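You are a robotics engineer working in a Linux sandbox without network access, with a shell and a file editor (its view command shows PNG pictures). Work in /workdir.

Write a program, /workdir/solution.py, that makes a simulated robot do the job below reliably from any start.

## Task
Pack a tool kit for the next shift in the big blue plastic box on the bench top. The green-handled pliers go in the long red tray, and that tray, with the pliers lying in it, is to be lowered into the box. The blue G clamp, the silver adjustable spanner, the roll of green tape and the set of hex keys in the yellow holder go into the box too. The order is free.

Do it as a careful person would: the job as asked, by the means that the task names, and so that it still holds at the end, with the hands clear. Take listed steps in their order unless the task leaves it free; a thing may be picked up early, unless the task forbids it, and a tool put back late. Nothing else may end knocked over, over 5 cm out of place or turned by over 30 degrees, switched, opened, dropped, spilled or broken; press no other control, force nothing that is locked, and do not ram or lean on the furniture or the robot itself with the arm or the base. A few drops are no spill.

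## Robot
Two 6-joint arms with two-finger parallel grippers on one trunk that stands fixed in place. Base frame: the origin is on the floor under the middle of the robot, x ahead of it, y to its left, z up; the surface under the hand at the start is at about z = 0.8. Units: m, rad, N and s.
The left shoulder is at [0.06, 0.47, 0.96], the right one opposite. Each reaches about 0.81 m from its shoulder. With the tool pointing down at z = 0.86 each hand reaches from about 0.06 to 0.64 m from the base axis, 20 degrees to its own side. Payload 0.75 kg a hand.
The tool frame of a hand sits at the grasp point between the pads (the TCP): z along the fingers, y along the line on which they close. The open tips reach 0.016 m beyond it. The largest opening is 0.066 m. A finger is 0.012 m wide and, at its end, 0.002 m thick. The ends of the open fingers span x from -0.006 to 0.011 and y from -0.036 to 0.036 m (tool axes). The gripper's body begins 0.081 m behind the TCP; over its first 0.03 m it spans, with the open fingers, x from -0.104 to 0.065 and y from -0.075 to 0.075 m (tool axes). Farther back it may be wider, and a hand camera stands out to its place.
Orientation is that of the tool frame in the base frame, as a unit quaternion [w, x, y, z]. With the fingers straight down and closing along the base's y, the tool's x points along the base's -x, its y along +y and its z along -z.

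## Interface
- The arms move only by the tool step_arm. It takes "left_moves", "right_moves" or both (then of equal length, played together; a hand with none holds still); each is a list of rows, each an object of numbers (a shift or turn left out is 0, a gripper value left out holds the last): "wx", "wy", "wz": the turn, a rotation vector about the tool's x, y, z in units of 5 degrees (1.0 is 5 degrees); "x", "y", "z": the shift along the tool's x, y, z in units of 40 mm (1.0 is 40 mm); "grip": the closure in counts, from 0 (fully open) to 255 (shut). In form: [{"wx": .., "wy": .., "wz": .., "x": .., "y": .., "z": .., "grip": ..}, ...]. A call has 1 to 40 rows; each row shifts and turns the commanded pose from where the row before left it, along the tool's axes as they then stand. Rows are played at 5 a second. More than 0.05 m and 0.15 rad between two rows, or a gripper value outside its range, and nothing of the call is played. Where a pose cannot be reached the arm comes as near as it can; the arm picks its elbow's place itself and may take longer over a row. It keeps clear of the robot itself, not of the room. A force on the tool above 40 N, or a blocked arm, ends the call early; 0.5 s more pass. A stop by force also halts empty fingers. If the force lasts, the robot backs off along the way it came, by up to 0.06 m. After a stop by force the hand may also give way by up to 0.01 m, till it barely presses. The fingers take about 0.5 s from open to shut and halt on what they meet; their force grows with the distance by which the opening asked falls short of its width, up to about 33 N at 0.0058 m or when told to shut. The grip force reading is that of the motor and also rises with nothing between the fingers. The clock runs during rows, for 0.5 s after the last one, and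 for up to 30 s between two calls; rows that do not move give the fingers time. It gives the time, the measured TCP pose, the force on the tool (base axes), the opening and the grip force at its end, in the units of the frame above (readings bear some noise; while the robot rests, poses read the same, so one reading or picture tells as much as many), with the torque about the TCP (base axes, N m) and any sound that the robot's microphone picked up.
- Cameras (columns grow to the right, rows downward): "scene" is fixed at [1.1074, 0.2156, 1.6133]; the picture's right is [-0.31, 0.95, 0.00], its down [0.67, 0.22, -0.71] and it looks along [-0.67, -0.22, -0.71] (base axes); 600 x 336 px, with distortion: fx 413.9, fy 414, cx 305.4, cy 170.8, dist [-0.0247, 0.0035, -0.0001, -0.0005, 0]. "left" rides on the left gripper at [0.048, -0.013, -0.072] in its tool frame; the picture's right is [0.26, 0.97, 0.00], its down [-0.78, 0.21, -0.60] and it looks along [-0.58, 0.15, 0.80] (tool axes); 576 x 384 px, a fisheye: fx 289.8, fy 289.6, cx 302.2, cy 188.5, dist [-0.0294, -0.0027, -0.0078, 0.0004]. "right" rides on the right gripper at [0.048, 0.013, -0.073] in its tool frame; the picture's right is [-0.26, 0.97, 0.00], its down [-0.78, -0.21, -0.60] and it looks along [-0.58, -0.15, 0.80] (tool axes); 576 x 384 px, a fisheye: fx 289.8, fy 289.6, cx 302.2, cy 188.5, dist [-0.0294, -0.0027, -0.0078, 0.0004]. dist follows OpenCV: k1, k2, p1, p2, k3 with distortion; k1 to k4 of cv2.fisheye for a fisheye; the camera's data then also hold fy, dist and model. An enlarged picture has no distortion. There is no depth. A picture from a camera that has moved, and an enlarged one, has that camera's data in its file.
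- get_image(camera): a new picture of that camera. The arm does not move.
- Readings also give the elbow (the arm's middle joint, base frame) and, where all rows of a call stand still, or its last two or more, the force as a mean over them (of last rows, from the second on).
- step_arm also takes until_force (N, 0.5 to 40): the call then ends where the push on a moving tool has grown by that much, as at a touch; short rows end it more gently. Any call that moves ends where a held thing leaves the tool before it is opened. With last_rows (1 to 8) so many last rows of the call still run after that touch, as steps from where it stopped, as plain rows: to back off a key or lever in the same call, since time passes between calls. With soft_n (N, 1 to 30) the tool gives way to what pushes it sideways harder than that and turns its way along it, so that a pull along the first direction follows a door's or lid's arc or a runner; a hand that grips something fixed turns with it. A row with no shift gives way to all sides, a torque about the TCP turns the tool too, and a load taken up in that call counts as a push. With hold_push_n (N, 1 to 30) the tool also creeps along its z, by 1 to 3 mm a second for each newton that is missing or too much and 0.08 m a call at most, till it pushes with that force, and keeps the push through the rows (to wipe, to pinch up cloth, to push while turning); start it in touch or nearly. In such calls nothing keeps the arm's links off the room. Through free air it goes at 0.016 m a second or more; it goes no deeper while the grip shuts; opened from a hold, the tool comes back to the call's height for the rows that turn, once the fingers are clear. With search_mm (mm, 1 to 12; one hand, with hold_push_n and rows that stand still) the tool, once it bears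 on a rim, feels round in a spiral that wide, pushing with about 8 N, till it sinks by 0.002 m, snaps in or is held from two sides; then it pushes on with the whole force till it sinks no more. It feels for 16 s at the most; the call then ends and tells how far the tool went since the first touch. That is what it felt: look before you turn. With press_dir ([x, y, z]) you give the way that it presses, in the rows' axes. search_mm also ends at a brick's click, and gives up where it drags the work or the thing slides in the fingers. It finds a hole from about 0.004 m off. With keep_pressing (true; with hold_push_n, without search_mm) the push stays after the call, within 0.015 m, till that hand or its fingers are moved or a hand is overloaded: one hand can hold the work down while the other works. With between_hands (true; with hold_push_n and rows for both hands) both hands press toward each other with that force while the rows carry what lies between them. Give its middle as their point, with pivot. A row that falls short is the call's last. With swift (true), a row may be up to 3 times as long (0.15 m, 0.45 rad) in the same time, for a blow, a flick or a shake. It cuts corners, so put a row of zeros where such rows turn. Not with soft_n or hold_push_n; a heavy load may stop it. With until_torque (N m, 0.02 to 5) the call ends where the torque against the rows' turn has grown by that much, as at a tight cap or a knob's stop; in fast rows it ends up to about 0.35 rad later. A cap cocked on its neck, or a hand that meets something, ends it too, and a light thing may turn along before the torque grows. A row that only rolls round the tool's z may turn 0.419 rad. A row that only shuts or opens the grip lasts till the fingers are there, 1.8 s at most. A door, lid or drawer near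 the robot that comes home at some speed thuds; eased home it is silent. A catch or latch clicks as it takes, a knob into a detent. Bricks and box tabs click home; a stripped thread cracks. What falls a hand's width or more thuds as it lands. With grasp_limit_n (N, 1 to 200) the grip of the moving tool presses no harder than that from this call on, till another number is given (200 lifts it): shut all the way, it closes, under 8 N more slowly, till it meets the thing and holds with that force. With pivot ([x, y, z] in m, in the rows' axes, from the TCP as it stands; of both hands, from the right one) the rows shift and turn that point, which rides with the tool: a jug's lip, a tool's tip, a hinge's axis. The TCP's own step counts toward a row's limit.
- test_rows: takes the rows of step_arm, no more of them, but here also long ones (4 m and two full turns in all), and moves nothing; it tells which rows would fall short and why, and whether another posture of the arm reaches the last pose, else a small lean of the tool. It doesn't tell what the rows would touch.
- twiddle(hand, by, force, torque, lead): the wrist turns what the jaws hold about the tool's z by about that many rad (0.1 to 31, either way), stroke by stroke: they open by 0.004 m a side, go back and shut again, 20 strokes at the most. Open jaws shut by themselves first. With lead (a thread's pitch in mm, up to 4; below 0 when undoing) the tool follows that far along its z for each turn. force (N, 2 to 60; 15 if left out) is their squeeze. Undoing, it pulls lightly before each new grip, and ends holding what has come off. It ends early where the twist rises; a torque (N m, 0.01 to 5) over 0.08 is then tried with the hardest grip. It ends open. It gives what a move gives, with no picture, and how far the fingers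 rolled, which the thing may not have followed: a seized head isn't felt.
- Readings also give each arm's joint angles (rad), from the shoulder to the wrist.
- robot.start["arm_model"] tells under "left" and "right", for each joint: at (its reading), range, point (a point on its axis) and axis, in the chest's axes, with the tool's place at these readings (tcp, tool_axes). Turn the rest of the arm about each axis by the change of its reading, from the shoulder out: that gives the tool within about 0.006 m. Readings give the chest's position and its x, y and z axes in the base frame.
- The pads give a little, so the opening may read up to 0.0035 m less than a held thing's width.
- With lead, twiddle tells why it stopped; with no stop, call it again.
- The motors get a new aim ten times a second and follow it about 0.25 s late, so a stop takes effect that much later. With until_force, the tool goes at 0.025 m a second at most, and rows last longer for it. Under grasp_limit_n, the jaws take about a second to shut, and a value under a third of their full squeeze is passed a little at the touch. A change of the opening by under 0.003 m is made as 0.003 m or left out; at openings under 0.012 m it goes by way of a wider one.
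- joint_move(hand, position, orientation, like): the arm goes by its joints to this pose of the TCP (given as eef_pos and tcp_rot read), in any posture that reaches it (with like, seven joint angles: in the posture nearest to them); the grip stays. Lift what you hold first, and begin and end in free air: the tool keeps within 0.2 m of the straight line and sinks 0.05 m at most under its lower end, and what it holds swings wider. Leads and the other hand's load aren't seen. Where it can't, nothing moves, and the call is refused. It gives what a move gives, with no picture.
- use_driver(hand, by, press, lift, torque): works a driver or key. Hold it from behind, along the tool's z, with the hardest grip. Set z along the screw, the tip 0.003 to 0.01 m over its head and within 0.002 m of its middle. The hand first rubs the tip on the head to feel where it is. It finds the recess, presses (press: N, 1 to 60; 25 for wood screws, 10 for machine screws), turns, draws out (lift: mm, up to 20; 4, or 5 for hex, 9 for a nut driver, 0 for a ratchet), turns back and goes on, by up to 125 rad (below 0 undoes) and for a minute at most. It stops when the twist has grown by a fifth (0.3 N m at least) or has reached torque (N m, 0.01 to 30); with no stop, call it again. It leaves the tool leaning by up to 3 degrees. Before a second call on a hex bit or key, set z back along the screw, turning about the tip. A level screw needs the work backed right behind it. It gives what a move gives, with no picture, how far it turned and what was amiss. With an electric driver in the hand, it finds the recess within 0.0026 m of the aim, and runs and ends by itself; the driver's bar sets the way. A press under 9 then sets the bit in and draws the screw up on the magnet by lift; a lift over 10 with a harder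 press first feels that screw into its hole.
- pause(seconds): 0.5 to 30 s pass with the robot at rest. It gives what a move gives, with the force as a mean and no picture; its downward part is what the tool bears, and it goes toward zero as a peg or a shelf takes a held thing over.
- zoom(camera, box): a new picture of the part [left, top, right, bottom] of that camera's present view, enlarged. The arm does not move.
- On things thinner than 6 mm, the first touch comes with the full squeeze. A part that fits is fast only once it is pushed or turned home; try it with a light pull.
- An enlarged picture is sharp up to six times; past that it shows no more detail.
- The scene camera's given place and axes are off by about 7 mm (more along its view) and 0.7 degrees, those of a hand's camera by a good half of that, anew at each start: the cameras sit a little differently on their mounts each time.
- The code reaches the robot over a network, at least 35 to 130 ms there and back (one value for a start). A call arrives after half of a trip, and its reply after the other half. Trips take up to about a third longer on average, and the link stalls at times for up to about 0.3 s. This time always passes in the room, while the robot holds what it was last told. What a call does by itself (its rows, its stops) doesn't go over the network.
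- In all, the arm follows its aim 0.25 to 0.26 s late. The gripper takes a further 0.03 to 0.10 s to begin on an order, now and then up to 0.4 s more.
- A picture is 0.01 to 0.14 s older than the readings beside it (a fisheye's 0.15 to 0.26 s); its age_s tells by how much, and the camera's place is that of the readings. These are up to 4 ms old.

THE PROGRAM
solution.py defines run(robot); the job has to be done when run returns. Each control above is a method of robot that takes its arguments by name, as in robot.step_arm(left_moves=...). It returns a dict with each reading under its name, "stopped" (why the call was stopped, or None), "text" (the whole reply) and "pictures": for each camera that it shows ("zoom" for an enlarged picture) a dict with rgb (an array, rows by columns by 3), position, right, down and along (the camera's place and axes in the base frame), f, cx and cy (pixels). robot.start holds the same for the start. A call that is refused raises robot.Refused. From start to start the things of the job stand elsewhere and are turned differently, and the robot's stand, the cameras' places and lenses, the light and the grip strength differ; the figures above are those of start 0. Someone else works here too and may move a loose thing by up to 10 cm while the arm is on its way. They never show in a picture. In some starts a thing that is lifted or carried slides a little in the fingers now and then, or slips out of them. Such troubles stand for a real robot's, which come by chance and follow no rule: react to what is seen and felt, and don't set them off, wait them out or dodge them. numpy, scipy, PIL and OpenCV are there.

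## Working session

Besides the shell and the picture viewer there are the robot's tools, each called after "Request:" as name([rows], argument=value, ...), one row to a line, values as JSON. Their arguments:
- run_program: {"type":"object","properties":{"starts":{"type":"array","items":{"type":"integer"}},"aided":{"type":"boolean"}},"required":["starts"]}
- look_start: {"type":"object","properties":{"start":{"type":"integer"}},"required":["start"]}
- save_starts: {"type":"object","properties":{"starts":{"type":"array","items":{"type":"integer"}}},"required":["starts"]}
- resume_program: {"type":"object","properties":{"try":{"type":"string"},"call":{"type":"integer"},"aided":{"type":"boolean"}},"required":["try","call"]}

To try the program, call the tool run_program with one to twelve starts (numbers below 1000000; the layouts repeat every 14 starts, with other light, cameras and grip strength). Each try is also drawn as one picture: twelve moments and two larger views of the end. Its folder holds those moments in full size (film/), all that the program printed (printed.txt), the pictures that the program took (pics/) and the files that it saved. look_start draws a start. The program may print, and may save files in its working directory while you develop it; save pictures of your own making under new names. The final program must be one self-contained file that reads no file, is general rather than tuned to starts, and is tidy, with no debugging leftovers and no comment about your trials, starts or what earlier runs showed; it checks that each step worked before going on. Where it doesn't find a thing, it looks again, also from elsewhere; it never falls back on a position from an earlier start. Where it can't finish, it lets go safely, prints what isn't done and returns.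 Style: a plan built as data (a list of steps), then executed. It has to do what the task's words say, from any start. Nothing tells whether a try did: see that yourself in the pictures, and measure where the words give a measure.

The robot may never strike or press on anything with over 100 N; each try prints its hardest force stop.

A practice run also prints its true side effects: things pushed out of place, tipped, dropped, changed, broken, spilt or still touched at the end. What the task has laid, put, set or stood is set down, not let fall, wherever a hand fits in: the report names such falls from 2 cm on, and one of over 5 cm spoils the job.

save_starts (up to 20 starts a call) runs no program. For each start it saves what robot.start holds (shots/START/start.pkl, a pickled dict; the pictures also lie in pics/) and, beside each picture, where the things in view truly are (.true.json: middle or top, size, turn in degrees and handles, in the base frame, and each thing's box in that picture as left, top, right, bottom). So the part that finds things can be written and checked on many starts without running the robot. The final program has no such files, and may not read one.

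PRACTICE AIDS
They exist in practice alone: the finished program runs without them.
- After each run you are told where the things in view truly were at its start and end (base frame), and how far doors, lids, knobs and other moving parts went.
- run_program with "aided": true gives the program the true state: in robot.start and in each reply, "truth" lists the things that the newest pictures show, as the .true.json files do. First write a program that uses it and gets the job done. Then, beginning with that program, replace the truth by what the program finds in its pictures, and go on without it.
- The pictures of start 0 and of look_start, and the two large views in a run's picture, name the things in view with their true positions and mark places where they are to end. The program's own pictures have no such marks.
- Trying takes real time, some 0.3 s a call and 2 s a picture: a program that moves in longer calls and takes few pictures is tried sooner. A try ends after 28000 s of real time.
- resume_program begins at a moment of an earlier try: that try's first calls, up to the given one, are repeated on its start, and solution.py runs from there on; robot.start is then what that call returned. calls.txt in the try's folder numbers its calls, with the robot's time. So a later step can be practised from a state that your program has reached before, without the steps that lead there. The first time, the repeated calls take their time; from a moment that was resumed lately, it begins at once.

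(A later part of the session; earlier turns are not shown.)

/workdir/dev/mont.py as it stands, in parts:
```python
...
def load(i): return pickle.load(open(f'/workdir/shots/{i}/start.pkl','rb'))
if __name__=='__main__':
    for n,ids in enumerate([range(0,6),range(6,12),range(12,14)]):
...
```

View /workdir/dev/m2.png

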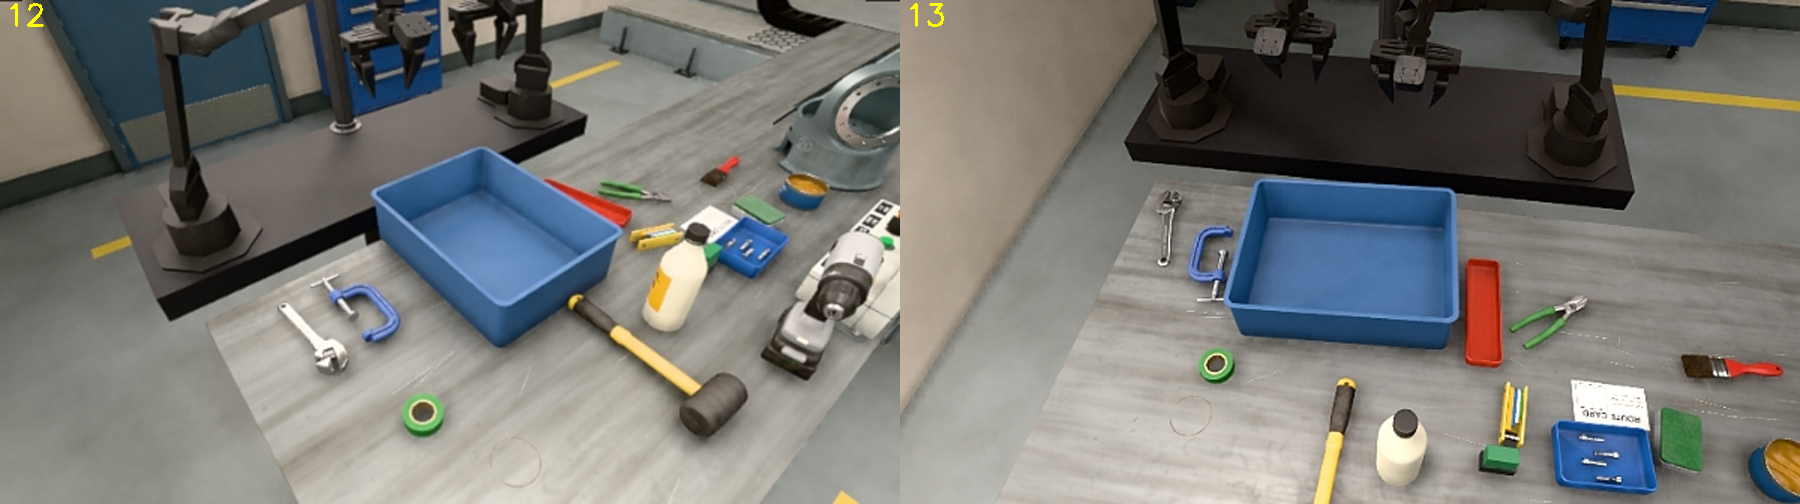

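```bash
cd /workdir; cat > solution.py <<'E'
import numpy as np, pickle, os, time, sys
from scipy.spatial.transform import Rotation as Rot
LOG=[]
def proj(p,X):
    d=np.array(X)-p['position']; z=d@p['along']
    return p['cx']+p['f']*(d@p['right'])/z, p['cy']+p['f']*(d@p['down'])/z
def show(tag,r,h='left'):
    LOG.append((tag,r))
    print(tag,'t',r.get('t'),r.get(h+'_eef_pos'),r.get(h+'_tcp_rot'),r.get(h+'_contact_force'),r.get(h+'_width'),r.get('stopped'),list(r.get('pictures',{})))
def run(robot):
    print(os.getcwd(), sys.version, os.path.exists('/workdir/dev'), [a for a in dir(robot) if a[0]!='_'])
    s=robot.start; LOG.append(('start',s))
    p=s['pictures']['scene']
    for t in s['truth'] if isinstance(s['truth'],list) else []:
        print(t)
    print(type(s['truth']))
    import json
    things=s['truth'] if isinstance(s['truth'],list) else s['truth']['things']
    for t in things:
        u,v=proj(p,t['centre']); w=60 if t['name']!='parts tote' else 170
        r=robot.zoom(camera='scene',box=[max(0,int(u-w)),max(0,int(v-w*.6)),min(600,int(u+w)),min(336,int(v+w*.6))])
        LOG.append(('zoom '+t['name'],r))
    print(r['text']); print({k:(v if k!='rgb' else v.shape) for k,v in r['pictures']['zoom'].items()})
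    for i in range(3):
        r=robot.step_arm(left_moves=[{}]); show('zero',r)
    print(r['text']); print(r.keys())
    r=robot.step_arm(left_moves=[{'y':1}]*6); show('y+.24',r)
    r=robot.step_arm(left_moves=[{}]*3); show('zero',r)
    r=robot.step_arm(left_moves=[{'x':-1}]*2); show('x+.08',r)
    r=robot.step_arm(left_moves=[{}]*3); show('zero',r)
    r=robot.step_arm(left_moves=[{'z':1}]*2); show('z-.08',r)
    r=robot.step_arm(left_moves=[{}]*3); show('zero',r)
    for i in range(4):
        r=robot.step_arm(left_moves=[{'y':.05}]); show('y+.002',r)
    for i in range(4):
        r=robot.step_arm(left_moves=[{'y':-.05}]); show('y-.002',r)
    r=robot.pause(seconds=1); show('pause',r); print(r['text'])
    r=robot.test_rows(left_moves=[{'x':-5},{'x':-5}]); print(r)
    r=robot.get_image(camera='left'); show('img',r); print(r['text'])
    r=robot.zoom(camera='left',box=[150,50,450,250]); show('zoomleft',r); print({k:(v if k!='rgb' else v.shape) for k,v in r['pictures']['zoom'].items()})
    r=robot.joint_move(hand='left',position=[.35,.45,1.05],orientation=[0,0,1,0]); show('jm',r); print(r['text'])
    r=robot.step_arm(left_moves=[{'grip':255}]); show('shut',r)
    r=robot.step_arm(left_moves=[{'grip':128}]); show('half',r)
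    r=robot.step_arm(left_moves=[{'grip':0}]); show('open',r)
    pickle.dump(LOG,open('log.pkl','wb'))
E
```

```text
(no output)
```

Request:
run_program(starts=[4], aided=true)

```text
start 4: the program ran to its end; ended at 22 s after 32 calls; force stops 0; side effects: none; picture: runs/002_start4/film.png
truly, at the start (base frame, m): pliers middle [0.422, 0.413, 0.808], turned 179.0 degrees; pin tray middle [0.458, 0.309, 0.812], turned 4.0 degrees; parts tote middle [0.505, 0.05, 0.86], turned -90.0 degrees; g clamp middle [0.349, -0.182, 0.813], turned -7.0 degrees; adjustable spanner middle [0.39, -0.395, 0.808], turned 16.0 degrees; insulating tape middle [0.74, -0.279, 0.809], turned -41.0 degrees; hex key set middle [0.684, 0.315, 0.814], turned 28.0 degrees
truly, at the end (base frame, m): pliers middle [0.422, 0.413, 0.808], turned 179.0 degrees; pin tray middle [0.458, 0.309, 0.812], turned 4.0 degrees; parts tote middle [0.505, 0.05, 0.86], turned -90.0 degrees; g clamp middle [0.349, -0.182, 0.813], turned -7.0 degrees; adjustable spanner middle [0.39, -0.395, 0.808], turned 16.0 degrees; insulating tape middle [0.74, -0.279, 0.809], turned -41.0 degrees; hex key set middle [0.684, 0.315, 0.814], turned 28.0 degrees; route card middle [0.675, 0.55, 0.801], turned -90.0 degrees
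, 0.05, 0.86], 'size': [0.3, 0.4, 0.12], 'yaw': -90.0, 'tilt': 0, 'foot_top_z': [0.8, 0.92]}, {'name': 'g clamp', 'centre': [0.349, -0.182, 0.813], 'size': [0.194, 0.099, 0.027], 'yaw': -7.0, 'tilt': 0, 'foot_top_z': [0.8, 0.827], 'handles': [[0.378, -0.147, 0.81]]}, {'name': 'adjustable spanner', 'centre': [0.39, -0.395, 0.808], 'size': [0.208, 0.056, 0.015], 'yaw': 16.0, 'tilt': 0, 'foot_top_z': [0.8, 0.815], 'handles': [[0.354, -0.405, 0.805]]}, {'name': 'insulating tape', 'centre': [0.74, -0.279, 0.809], 'size': [0.062, 0.062, 0.019], 'yaw': -41.0, 'tilt': 0, 'foot_top_z': [0.8, 0.819]}, {'name': 'hex key set', 'centre': [0.684, 0.315, 0.814], 'size': [0.105, 0.036, 0.028], 'yaw': 28.0, 'tilt': 0, 'foot_top_z': [0.8, 0.828]}, {'name': 'route card', 'centre': [0.675, 0.55, 0.801], 'size': [0.127, 0.076, 0.002], 'yaw': -90.0, 'tilt': 0, 'foot_top_z': [0.8, 0.802]}, {'name': 'zinc screw', 'centre': [0.743, 0.51, 0.809], 'size': [0.012, 0.012, 0.038], 'yaw': -12.0, 'tilt': 86, 'foot_top_z': [0.8, 0.818]}], 'pictures': {}}
img t None None None None None None ['left']
taken
zoomleft t None None None None None None ['zoom']
{'position': array([0.3416, 0.404 , 1.1012]), 'right': array([-0.2523,  0.9677, -0.0028]), 'down': array([0.7809, 0.2053, 0.5899]), 'along': array([ 0.5714,  0.1467, -0.8074]), 'f': 450.1, 'cx': 293.2, 'cy': 367.1, 'age_s': 0.215, 'rgb': (576, 576, 3)}
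jm t 18.3 [0.3537, 0.4479, 1.0429] [-0.01, 0.0, 1.0, -0.003] [11.9, -1.1, 4.0] 0.0659 None []
t: 18.3
left_eef_pos: [0.3537, 0.4479, 1.0429]
left_tcp_rot: [-0.01, 0.0, 1.0, -0.003]
left_contact_force: [11.9, -1.1, 4.0]
left_wrist_torque: [-0.1, -0.34, 0.08]
left_width: 0.0659
left_gripper_force: 0.0
left_joint angles: [0.072, -0.197, 0.0, 1.847, 0.007, 1.515, 0.07]
left_elbow: [0.06, 0.47, 1.2659]
right_eef_pos: [0.272, -0.1006, 1.1066]
right_tcp_rot: [-0.002, 0.0, 1.0, -0.004]
right_contact_force: [-0.5, -0.4, -0.4]
right_wrist_torque: [0.0, -0.03, 0.01]
right_width: 0.0659
right_gripper_force: 0.1
right_joint angles: [1.051, 0.269, 0.0, 1.058, 0.0, 1.826, 1.049]
right_elbow: [0.128, -0.3509, 1.2341]
chest position: [0.0001, 0.0, 0.9598]
chest axes: [[1.0, 0.0, 0.0], [0.0, 1.0, 0.0], [0.0, 0.0, 1.0]]
shut t 19.6 [0.3518, 0.4488, 1.0422] [-0.014, -0.001, 1.0, -0.002] [12.5, -1.3, 3.9] 0.0 None []
half t 20.6 [0.3517, 0.4489, 1.0421] [-0.014, -0.001, 1.0, -0.002] [8.0, -0.7, -0.2] 0.033 None []
open t 21.5 [0.3517, 0.4489, 1.0422] [-0.014, -0.001, 1.0, -0.002] [7.0, -1.9, 0.7] 0.0659 None []
```

```bash
cd /workdir; ls runs/002_start4 runs/002_start4/*/; cut -c1-420 runs/002_start4/printed.txt | head -90; cat runs/002_start4/calls.txt | cut -c1-200 | head -12
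```

```text
runs/002_start4:
calls.txt
film
film.png
log.pkl
pics
printed.txt
solution.py

runs/002_start4/film/:
00_0s.png
01_0s.png
02_6s.png
03_6s.png
04_6s.png
05_11s.png
06_11s.png
07_17s.png
08_17s.png
09_17s.png
10_22s.png
11_22s.png

runs/002_start4/pics/:
000_left.json
000_left.png
000_right.json
000_right.png
000_scene.json
000_scene.png
001_zoom.json
001_zoom.png
002_zoom.json
002_zoom.png
003_zoom.json
003_zoom.png
004_zoom.json
004_zoom.png
005_zoom.json
005_zoom.png
006_zoom.json
006_zoom.png
007_zoom.json
007_zoom.png
030_left.json
030_left.png
031_zoom.json
031_zoom.png
/workdir/runs/002_start4 3.13.15 (main, Aug  5 2026, 12:25:43) [GCC 15.3.0] True ['Refused', 'start']
{'name': 'pliers', 'centre': [0.422, 0.413, 0.808], 'size': [0.173, 0.04, 0.016], 'yaw': 179.0, 'tilt': 1, 'foot_top_z': [0.798, 0.817], 'handles': [[0.463, 0.404, 0.807]]}
{'name': 'pin tray', 'centre': [0.458, 0.309, 0.812], 'size': [0.23, 0.065, 0.025], 'yaw': 4.0, 'tilt': 0, 'foot_top_z': [0.8, 0.825]}
{'name': 'parts tote', 'centre': [0.505, 0.05, 0.86], 'size': [0.3, 0.4, 0.12], 'yaw': -90.0, 'tilt': 0, 'foot_top_z': [0.8, 0.92]}
{'name': 'g clamp', 'centre': [0.349, -0.182, 0.813], 'size': [0.194, 0.099, 0.027], 'yaw': -7.0, 'tilt': 0, 'foot_top_z': [0.8, 0.827], 'handles': [[0.378, -0.147, 0.81]]}
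{'name': 'adjustable spanner', 'centre': [0.39, -0.395, 0.808], 'size': [0.208, 0.056, 0.015], 'yaw': 16.0, 'tilt': 0, 'foot_top_z': [0.8, 0.815], 'handles': [[0.354, -0.405, 0.805]]}
{'name': 'insulating tape', 'centre': [0.74, -0.279, 0.809], 'size': [0.062, 0.062, 0.019], 'yaw': -41.0, 'tilt': 0, 'foot_top_z': [0.8, 0.819]}
{'name': 'hex key set', 'centre': [0.684, 0.315, 0.814], 'size': [0.105, 0.036, 0.028], 'yaw': 28.0, 'tilt': 0, 'foot_top_z': [0.8, 0.828]}
<class 'list'>
4.55 times; it has an f, cx and cy of its own
{'position': array([1.0559, 0.0309, 1.7223]), 'right': array([-0.0113,  0.9999,  0.    ]), 'down': array([ 0.811 ,  0.0091, -0.585 ]), 'along': array([-0.585 , -0.0066, -0.811 ]), 'f': 1744.3, 'cx': -229.5, 'cy': -260.6, 'age_s': 0.033, 'rgb': (332, 600, 3)}
zero t 1.1 [0.3091, 0.1725, 1.1058] [-0.005, 0.001, 1.0, 0.004] [1.0, -1.9, 2.1] 0.0659 None []
zero t 1.9 [0.3091, 0.1726, 1.1058] [-0.005, 0.001, 1.0, 0.004] [0.7, -2.3, 2.0] 0.0659 None []
zero t 2.6 [0.3091, 0.1726, 1.1058] [-0.005, 0.001, 1.0, 0.004] [1.2, -1.7, 1.0] 0.0659 None []
t: 2.6
left_eef_pos: [0.3091, 0.1726, 1.1058]
left_tcp_rot: [-0.005, 0.001, 1.0, 0.004]
left_contact_force: [1.2, -1.7, 1.0]
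left_mean force: [0.66, -1.91, 1.49]
left_wrist_torque: [0.04, -0.12, -0.02]
left_width: 0.0659
left_gripper_force: 0.0
left_joint angles: [0.873, 0.122, 0.0, 1.264, 0.002, 1.77, 0.871]
left_elbow: [0.1219, 0.397, 1.2499]
right_eef_pos: [0.2721, -0.1007, 1.1066]
right_tcp_rot: [-0.002, 0.0, 1.0, -0.004]
right_contact_force: [-0.9, -2.3, -2.1]
right_mean force: [-0.87, -2.08, -1.85]
right_wrist_torque: [0.03, -0.08, -0.01]
right_width: 0.0659
right_gripper_force: 0.2
right_joint angles: [1.049, 0.267, 0.0, 1.058, 0.0, 1.826, 1.049]
right_elbow: [0.128, -0.3509, 1.2341]
left joints allow a turn about the tool's z of: [3.84, -2.094]
chest position: [0.0001, 0.0, 0.9598]
chest axes: [[1.0, 0.0, 0.0], [0.0, 1.0, 0.0], [0.0, 0.0, 1.0]]
dict_keys(['stopped', 'text', 't', 'left_eef_pos', 'left_tcp_rot', 'left_contact_force', 'left_mean force', 'left_wrist_torque', 'left_width', 'left_gripper_force', 'left_joint angles', 'left_elbow', 'right_eef_pos', 'right_tcp_rot', 'right_contact_force', 'right_mean force', 'right_wrist_torque', 'right_width', 'right_gripper_force', 'right_joint angles', 'right_elbow', "left joints allow a turn about the tool's z o
y+.24 t 4.3 [0.3137, 0.4102, 1.1051] [-0.009, 0.002, 1.0, -0.002] [10.7, -2.8, 7.1] 0.0659 None []
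zero t 5.5 [0.3135, 0.4121, 1.1052] [-0.009, 0.001, 1.0, -0.002] [10.0, -3.8, 3.0] 0.0659 None []
x+.08 t 6.5 [0.3845, 0.4129, 1.1054] [-0.006, 0.001, 1.0, -0.002] [-11.2, 0.4, -7.7] 0.0659 None []
zero t 7.6 [0.3861, 0.4129, 1.1056] [-0.005, 0.001, 1.0, -0.003] [-11.2, 0.8, -7.2] 0.0659 None []
z-.08 t 8.6 [0.3906, 0.4136, 1.0316] [0.0, 0.001, 1.0, -0.004] [0.7, -0.9, 5.5] 0.0659 None []
zero t 9.7 [0.3903, 0.4138, 1.0289] [-0.001, 0.001, 1.0, -0.003] [0.7, -1.2, 4.8] 0.0659 None []
y+.002 t 10.4 [0.3905, 0.4157, 1.029] [-0.001, 0.001, 1.0, -0.003] [-0.5, -1.2, 2.2] 0.0659 None []
y+.002 t 11.2 [0.3904, 0.417, 1.0287] [-0.002, 0.001, 1.0, -0.003] [4.2, -1.9, 5.7] 0.0659 None []
y+.002 t 11.9 [0.3908, 0.4187, 1.0284] [-0.002, 0.001, 1.0, -0.003] [2.9, -0.4, 3.1] 0.0659 None []
y+.002 t 12.7 [0.3907, 0.4203, 1.0284] [-0.002, 0.001, 1.0, -0.003] [2.3, -1.6, 3.4] 0.0659 None []
y-.002 t 13.4 [0.3905, 0.4198, 1.0283] [-0.003, 0.002, 1.0, -0.003] [2.7, 0.7, 1.8] 0.0659 None []
y-.002 t 14.2 [0.3903, 0.4182, 1.0282] [-0.003, 0.002, 1.0, -0.003] [5.1, -0.2, 4.9] 0.0659 None []
y-.002 t 14.9 [0.3896, 0.4161, 1.0282] [-0.003, 0.002, 1.0, -0.003] [-1.5, 0.8, -2.0] 0.0659 None []
y-.002 t 15.7 [0.3895, 0.4146, 1.028] [-0.003, 0.002, 1.0, -0.003] [-0.7, 0.9, -0.4] 0.0659 None []
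pause t 17.2 [0.3894, 0.4146, 1.028] [-0.004, 0.002, 1.0, -0.003] [-1.9, 1.5, -0.1] 0.0659 None []
t: 17.2
left_eef_pos: [0.3894, 0.4146, 1.028]
left_tcp_rot: [-0.004, 0.002, 1.0, -0.003]
left_contact_force: [-1.9, 1.5, -0.1]
left_mean force: [-1.44, 1.23, -0.27]
left_wrist_torque: [-0.1, -0.21, -0.01]
left_width: 0.0659
left_gripper_force: 0.1
left_joint angles: [0.164, -0.073, 0.0, 1.765, 0.005, 1.457, 0.157]
left_elbow: [0.0971, 0.4638, 1.264]
right_eef_pos: [0.272, -0.1006, 1.1066]
right_tcp_rot: [-0.002, 0.0, 1.0, -0.004]
right_contact_force: [-0.6, -1.5, -0.2]
right_mean force: [-0.2, -0.52, -0.24]
right_wrist_torque: [0.07, -0.02, 0.02]
right_width: 0.0659
right_gripper_force: 0.0
right_joint angles: [1.051, 0.269, 0.0, 1.058, 0.0, 1.826, 1.049]
right_elbow: [0.128, -0.3509, 1.2341]
chest position: [0.0001, 0.0, 0.9598]
chest axes: [[1.0, 0.0, 0.0], [0.0, 1.0, 0.0], [0.0, 0.0, 1.0]]
{'stopped': None, 'text': 'left hand would fall short: row 2 (row 2: the arm is stretched; short by 0.19 m and 0.0 rad; no clear posture reaches the last pose from here)', 'left hand would fall short': 'row 2 (row 2: the arm is stretched; short by 0.19 m and 0.0 rad; no clear posture reaches the last pose from here)', 'truth': [{'name': 'pliers', 'centre': [0.422, 0.413, 0.808], 'size': [0.173, 0.04, 0.016], 'yaw': 1
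img t None None None None None None ['left']
taken
zoomleft t None None None None None None ['zoom']
{'position': array([0.3416, 0.404 , 1.1012]), 'right': array([-0.2523,  0.9677, -0.0028]), 'down': array([0.7809, 0.2053, 0.5899]), 'along': array([ 0.5714,  0.1467, -0.8074]), 'f': 450.1, 'cx': 293.2, 'cy': 367.1, 'age_s': 0.215, 'rgb': (576, 576, 3)}
jm t 18.3 [0.3537, 0.4479, 1.0429] [-0.01, 0.0, 1.0, -0.003] [11.9, -1.1, 4.0] 0.0659 None []
t: 18.3
left_eef_pos: [0.3537, 0.4479, 1.0429]
left_tcp_rot: [-0.01, 0.0, 1.0, -0.003]
left_contact_force: [11.9, -1.1, 4.0]
left_wrist_torque: [-0.1, -0.34, 0.08]
left_width: 0.0659
left_gripper_force: 0.0
left_joint angles: [0.072, -0.197, 0.0, 1.847, 0.007, 1.515, 0.07]
left_elbow: [0.06, 0.47, 1.2659]
right_eef_pos: [0.272, -0.1006, 1.1066]
right_tcp_rot: [-0.002, 0.0, 1.0, -0.004]
1 0.1 s zoom
2 0.1 s zoom
3 0.1 s zoom
4 0.2 s zoom
5 0.2 s zoom
6 0.3 s zoom
7 0.3 s zoom
8 1.1 s step_arm
9 1.9 s step_arm
10 2.6 s step_arm
11 4.3 s step_arm
12 5.5 s step_arm
```

```bash
cd /workdir; cat > dev/tile.py <<'E'
import sys,cv2,numpy as np
def tile(ims,cols,out,labels=None):
    ims=[cv2.imread(i) if isinstance(i,str) else i for i in ims]
    H=max(i.shape[0] for i in ims);W=max(i.shape[1] for i in ims)
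    rows=(len(ims)+cols-1)//cols
    o=np.zeros((rows*H,cols*W,3),np.uint8)
    for k,i in enumerate(ims):
        r,c=divmod(k,cols); o[r*H:r*H+i.shape[0],c*W:c*W+i.shape[1]]=i
        if labels: cv2.putText(o,str(labels[k]),(c*W+4,r*H+16),0,.5,(0,255,255),1)
    cv2.imwrite(out,o)
if __name__=='__main__':
    tile(sys.argv[3:],int(sys.argv[2]),sys.argv[1],[s.split('/')[-1] for s in sys.argv[3:]])
E
python3 dev/tile.py dev/t.png 3 runs/002_start4/pics/00[1-7]_zoom.png runs/002_start4/pics/030_left.png runs/002_start4/pics/031_zoom.png
```

```text
(no output)
```

View /workdir/dev/t.png

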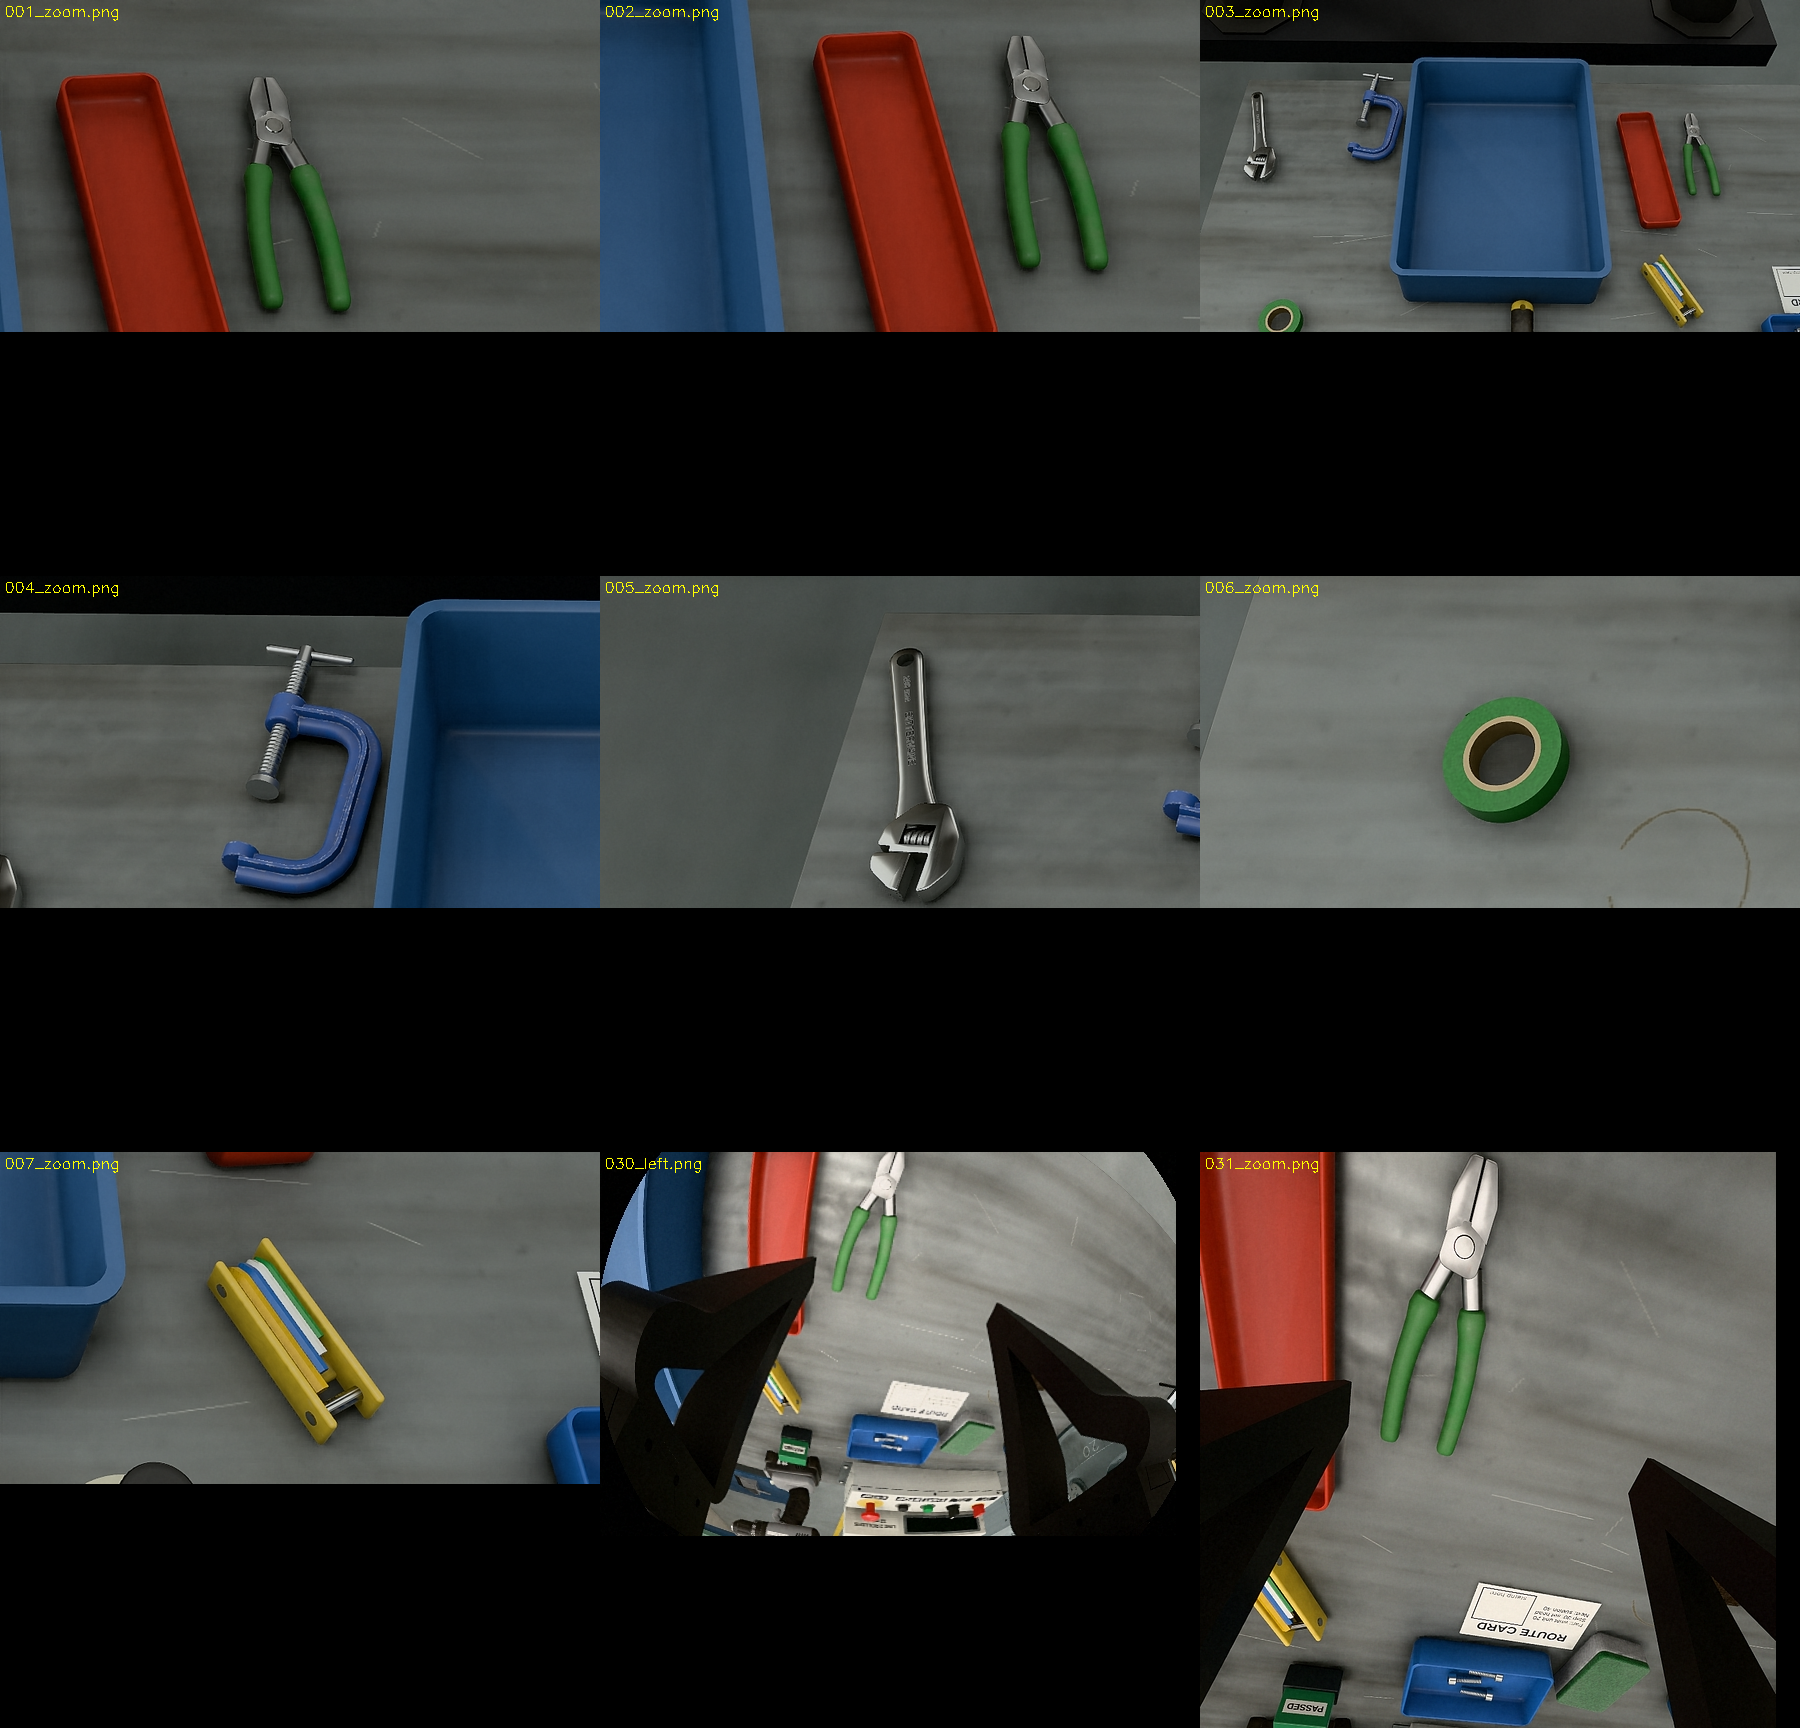

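```bash
cd /workdir; cat > dev/kin.py <<'E'
import numpy as np
from scipy.spatial.transform import Rotation as Rot
def rv(v): return Rot.from_rotvec(v).as_matrix()
def Rz(a): return rv([0,0,a])
def qmat(q): return Rot.from_quat([q[1],q[2],q[3],q[0]]).as_matrix()
def matq(R):
    q=Rot.from_matrix(R).as_quat(); return [float(q[3]),float(q[0]),float(q[1]),float(q[2])]
DOWN=np.diag([-1.,1,-1])
def fk(model,q,chest=(0,0,0.96)):
    R=np.eye(3); t=np.zeros(3)
    for a,p,q0,qi in zip(model['axis'],model['point'],model['at'],q):
        a=np.array(a); p=np.array(p)
        if not a.any(): continue
        Ri=rv(a/np.linalg.norm(a)*(qi-q0)); ti=p-Ri@p
        t=R@ti+t; R=R@Ri
    return R@np.array(model['tcp'])+t+chest, R@np.array(model['tool_axes']).T
def pose(r,h): return np.array(r[h+'_eef_pos']),qmat(r[h+'_tcp_rot'])
def rows_to(p0,R0,p1,R1,step=0.03,turn=0.12,grip=None):
    w=Rot.from_matrix(R0.T@R1).as_rotvec()
    n=max(1,int(np.ceil(max(np.linalg.norm(p1-p0)/step,np.linalg.norm(w)/turn))))
    rows=[]
    for i in range(n):
        d=(R0@rv(w*i/n)).T@(p1-p0)/n/0.04; a=np.degrees(w/n)/5
        rows.append(dict(x=float(d[0]),y=float(d[1]),z=float(d[2]),wx=float(a[0]),wy=float(a[1]),wz=float(a[2])))
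        if grip is not None: rows[-1]['grip']=grip
    return rows
class Bot:
    def __init__(s,robot):
        s.robot=robot; s.r=robot.start; s.log=[]
    def step(s,h,rows,**k):
        for i in range(0,len(rows),40):
            s.r=s.robot.step_arm(**{h+'_moves':rows[i:i+40]},**k)
            if s.r['stopped']: print('stopped',s.r['stopped']); break
        return s.r
    def goto(s,h,p,R,n=2,**k):
        for i in range(n):
            p0,R0=pose(s.r,h)
            s.step(h,rows_to(p0,R0,np.array(p),R,**k)+[{}]*2)
        p0,R0=pose(s.r,h)
        print(h,np.round(p,3),'err',np.round((p0-p)*1000,1),np.round(np.degrees(Rot.from_matrix(R0@R.T).as_rotvec()),1),s.r[h+'_joint angles'])
    def shot(s,tag,cam,box=None):
        r=s.robot.get_image(camera=cam) if box is None else s.robot.zoom(camera=cam,box=box)
        pic=list(r['pictures'].values())[0]
        s.log.append(dict(tag=tag,cam=cam,zoom=box,pic=pic,read={k:v for k,v in s.r.items() if k not in('pictures','text','truth')},truth=r.get('truth')))
        return pic
def project(p,X):
    X=np.asarray(X,float); d=X-p['position']
    x,y,z=d@p['right'],d@p['down'],d@p['along']
    m=p.get('model'); k=p.get('dist')
    if m=='fisheye':
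        r=np.hypot(x,y)+1e-12; th=np.arctan2(r,z); t2=th*th
        s=th*(1+t2*(k[0]+t2*(k[1]+t2*(k[2]+t2*k[3]))))/r; u,v=x*s,y*s
    else:
        u,v=x/z,y/z
        if m:
            r2=u*u+v*v; g=1+r2*(k[0]+r2*(k[1]+r2*k[4]))
            u,v=u*g+2*k[2]*u*v+k[3]*(r2+2*u*u), v*g+k[2]*(r2+2*v*v)+2*k[3]*u*v
    return np.stack([p['cx']+p['f']*u,p['cy']+p.get('fy',p['f'])*v],-1)
E
cat > solution.py <<'E'
import sys; sys.path.insert(0,'/workdir/dev')
from kin import *
import pickle
def run(robot):
    b=Bot(robot); s=robot.start
    T={t['name']:t for t in s['truth']}
    p=s['pictures']['scene']
    for h in ('left','right'):
        b.log.append(dict(tag='start',cam=h,zoom=None,pic=s['pictures'][h],read={k:v for k,v in s.items() if k not in('pictures','text','truth')},truth=s['truth']))
    def zoomon(tag,pts,pad=4):
        uv=project(p,pts); lo=uv.min(0)-pad; hi=uv.max(0)+pad
        lo=np.maximum(lo,0); hi=np.minimum(hi,[600,336])
        if (hi-lo).min()>10: b.shot(tag,'scene',[int(lo[0]),int(lo[1]),int(hi[0]),int(hi[1])])
    def corners(t):
        return np.array([np.array(t['centre'])+Rz(np.radians(t['yaw']))@(np.array(t['size'])*[i,j,k]/2) for i in(-1,1) for j in(-1,1) for k in(-1,1)])
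    for h,sg in(('left',1),('right',-1)):
        b.goto(h,[.28,.42*sg,1.08],DOWN)
    b.shot('scene','scene')
    for n,t in T.items(): zoomon(n,corners(t))
    for h,sg in(('left',1),('right',-1)):
        for pos,yaw,lean in [((.28,.30,1.08),0,0),((.28,.30,1.0),0,0),((.36,.25,1.0),-30,0),((.45,.28,1.0),-70,0),((.45,.30,1.0),-110,0),((.35,.12,1.0),0,0),((.35,.0,1.0),0,0),((.45,.05,1.0),-60,0),((.45,.05,1.0),90,0),((.35,.3,1.0),-20,-20),((.35,.3,1.0),-20,20),((.28,.30,1.0),0,0)]:
            R=Rz(np.radians(yaw*sg))@rv([0,np.radians(lean),0])@DOWN
            P=np.array(pos)*[1,sg,1]
            b.goto(h,P,R,n=1)
            b.shot('pose',h)
        b.goto(h,[.28,.42*sg,1.08],DOWN,n=1)
    pickle.dump(dict(start=s,log=b.log),open('log.pkl','wb'))
E
```

```text
(no output)
```

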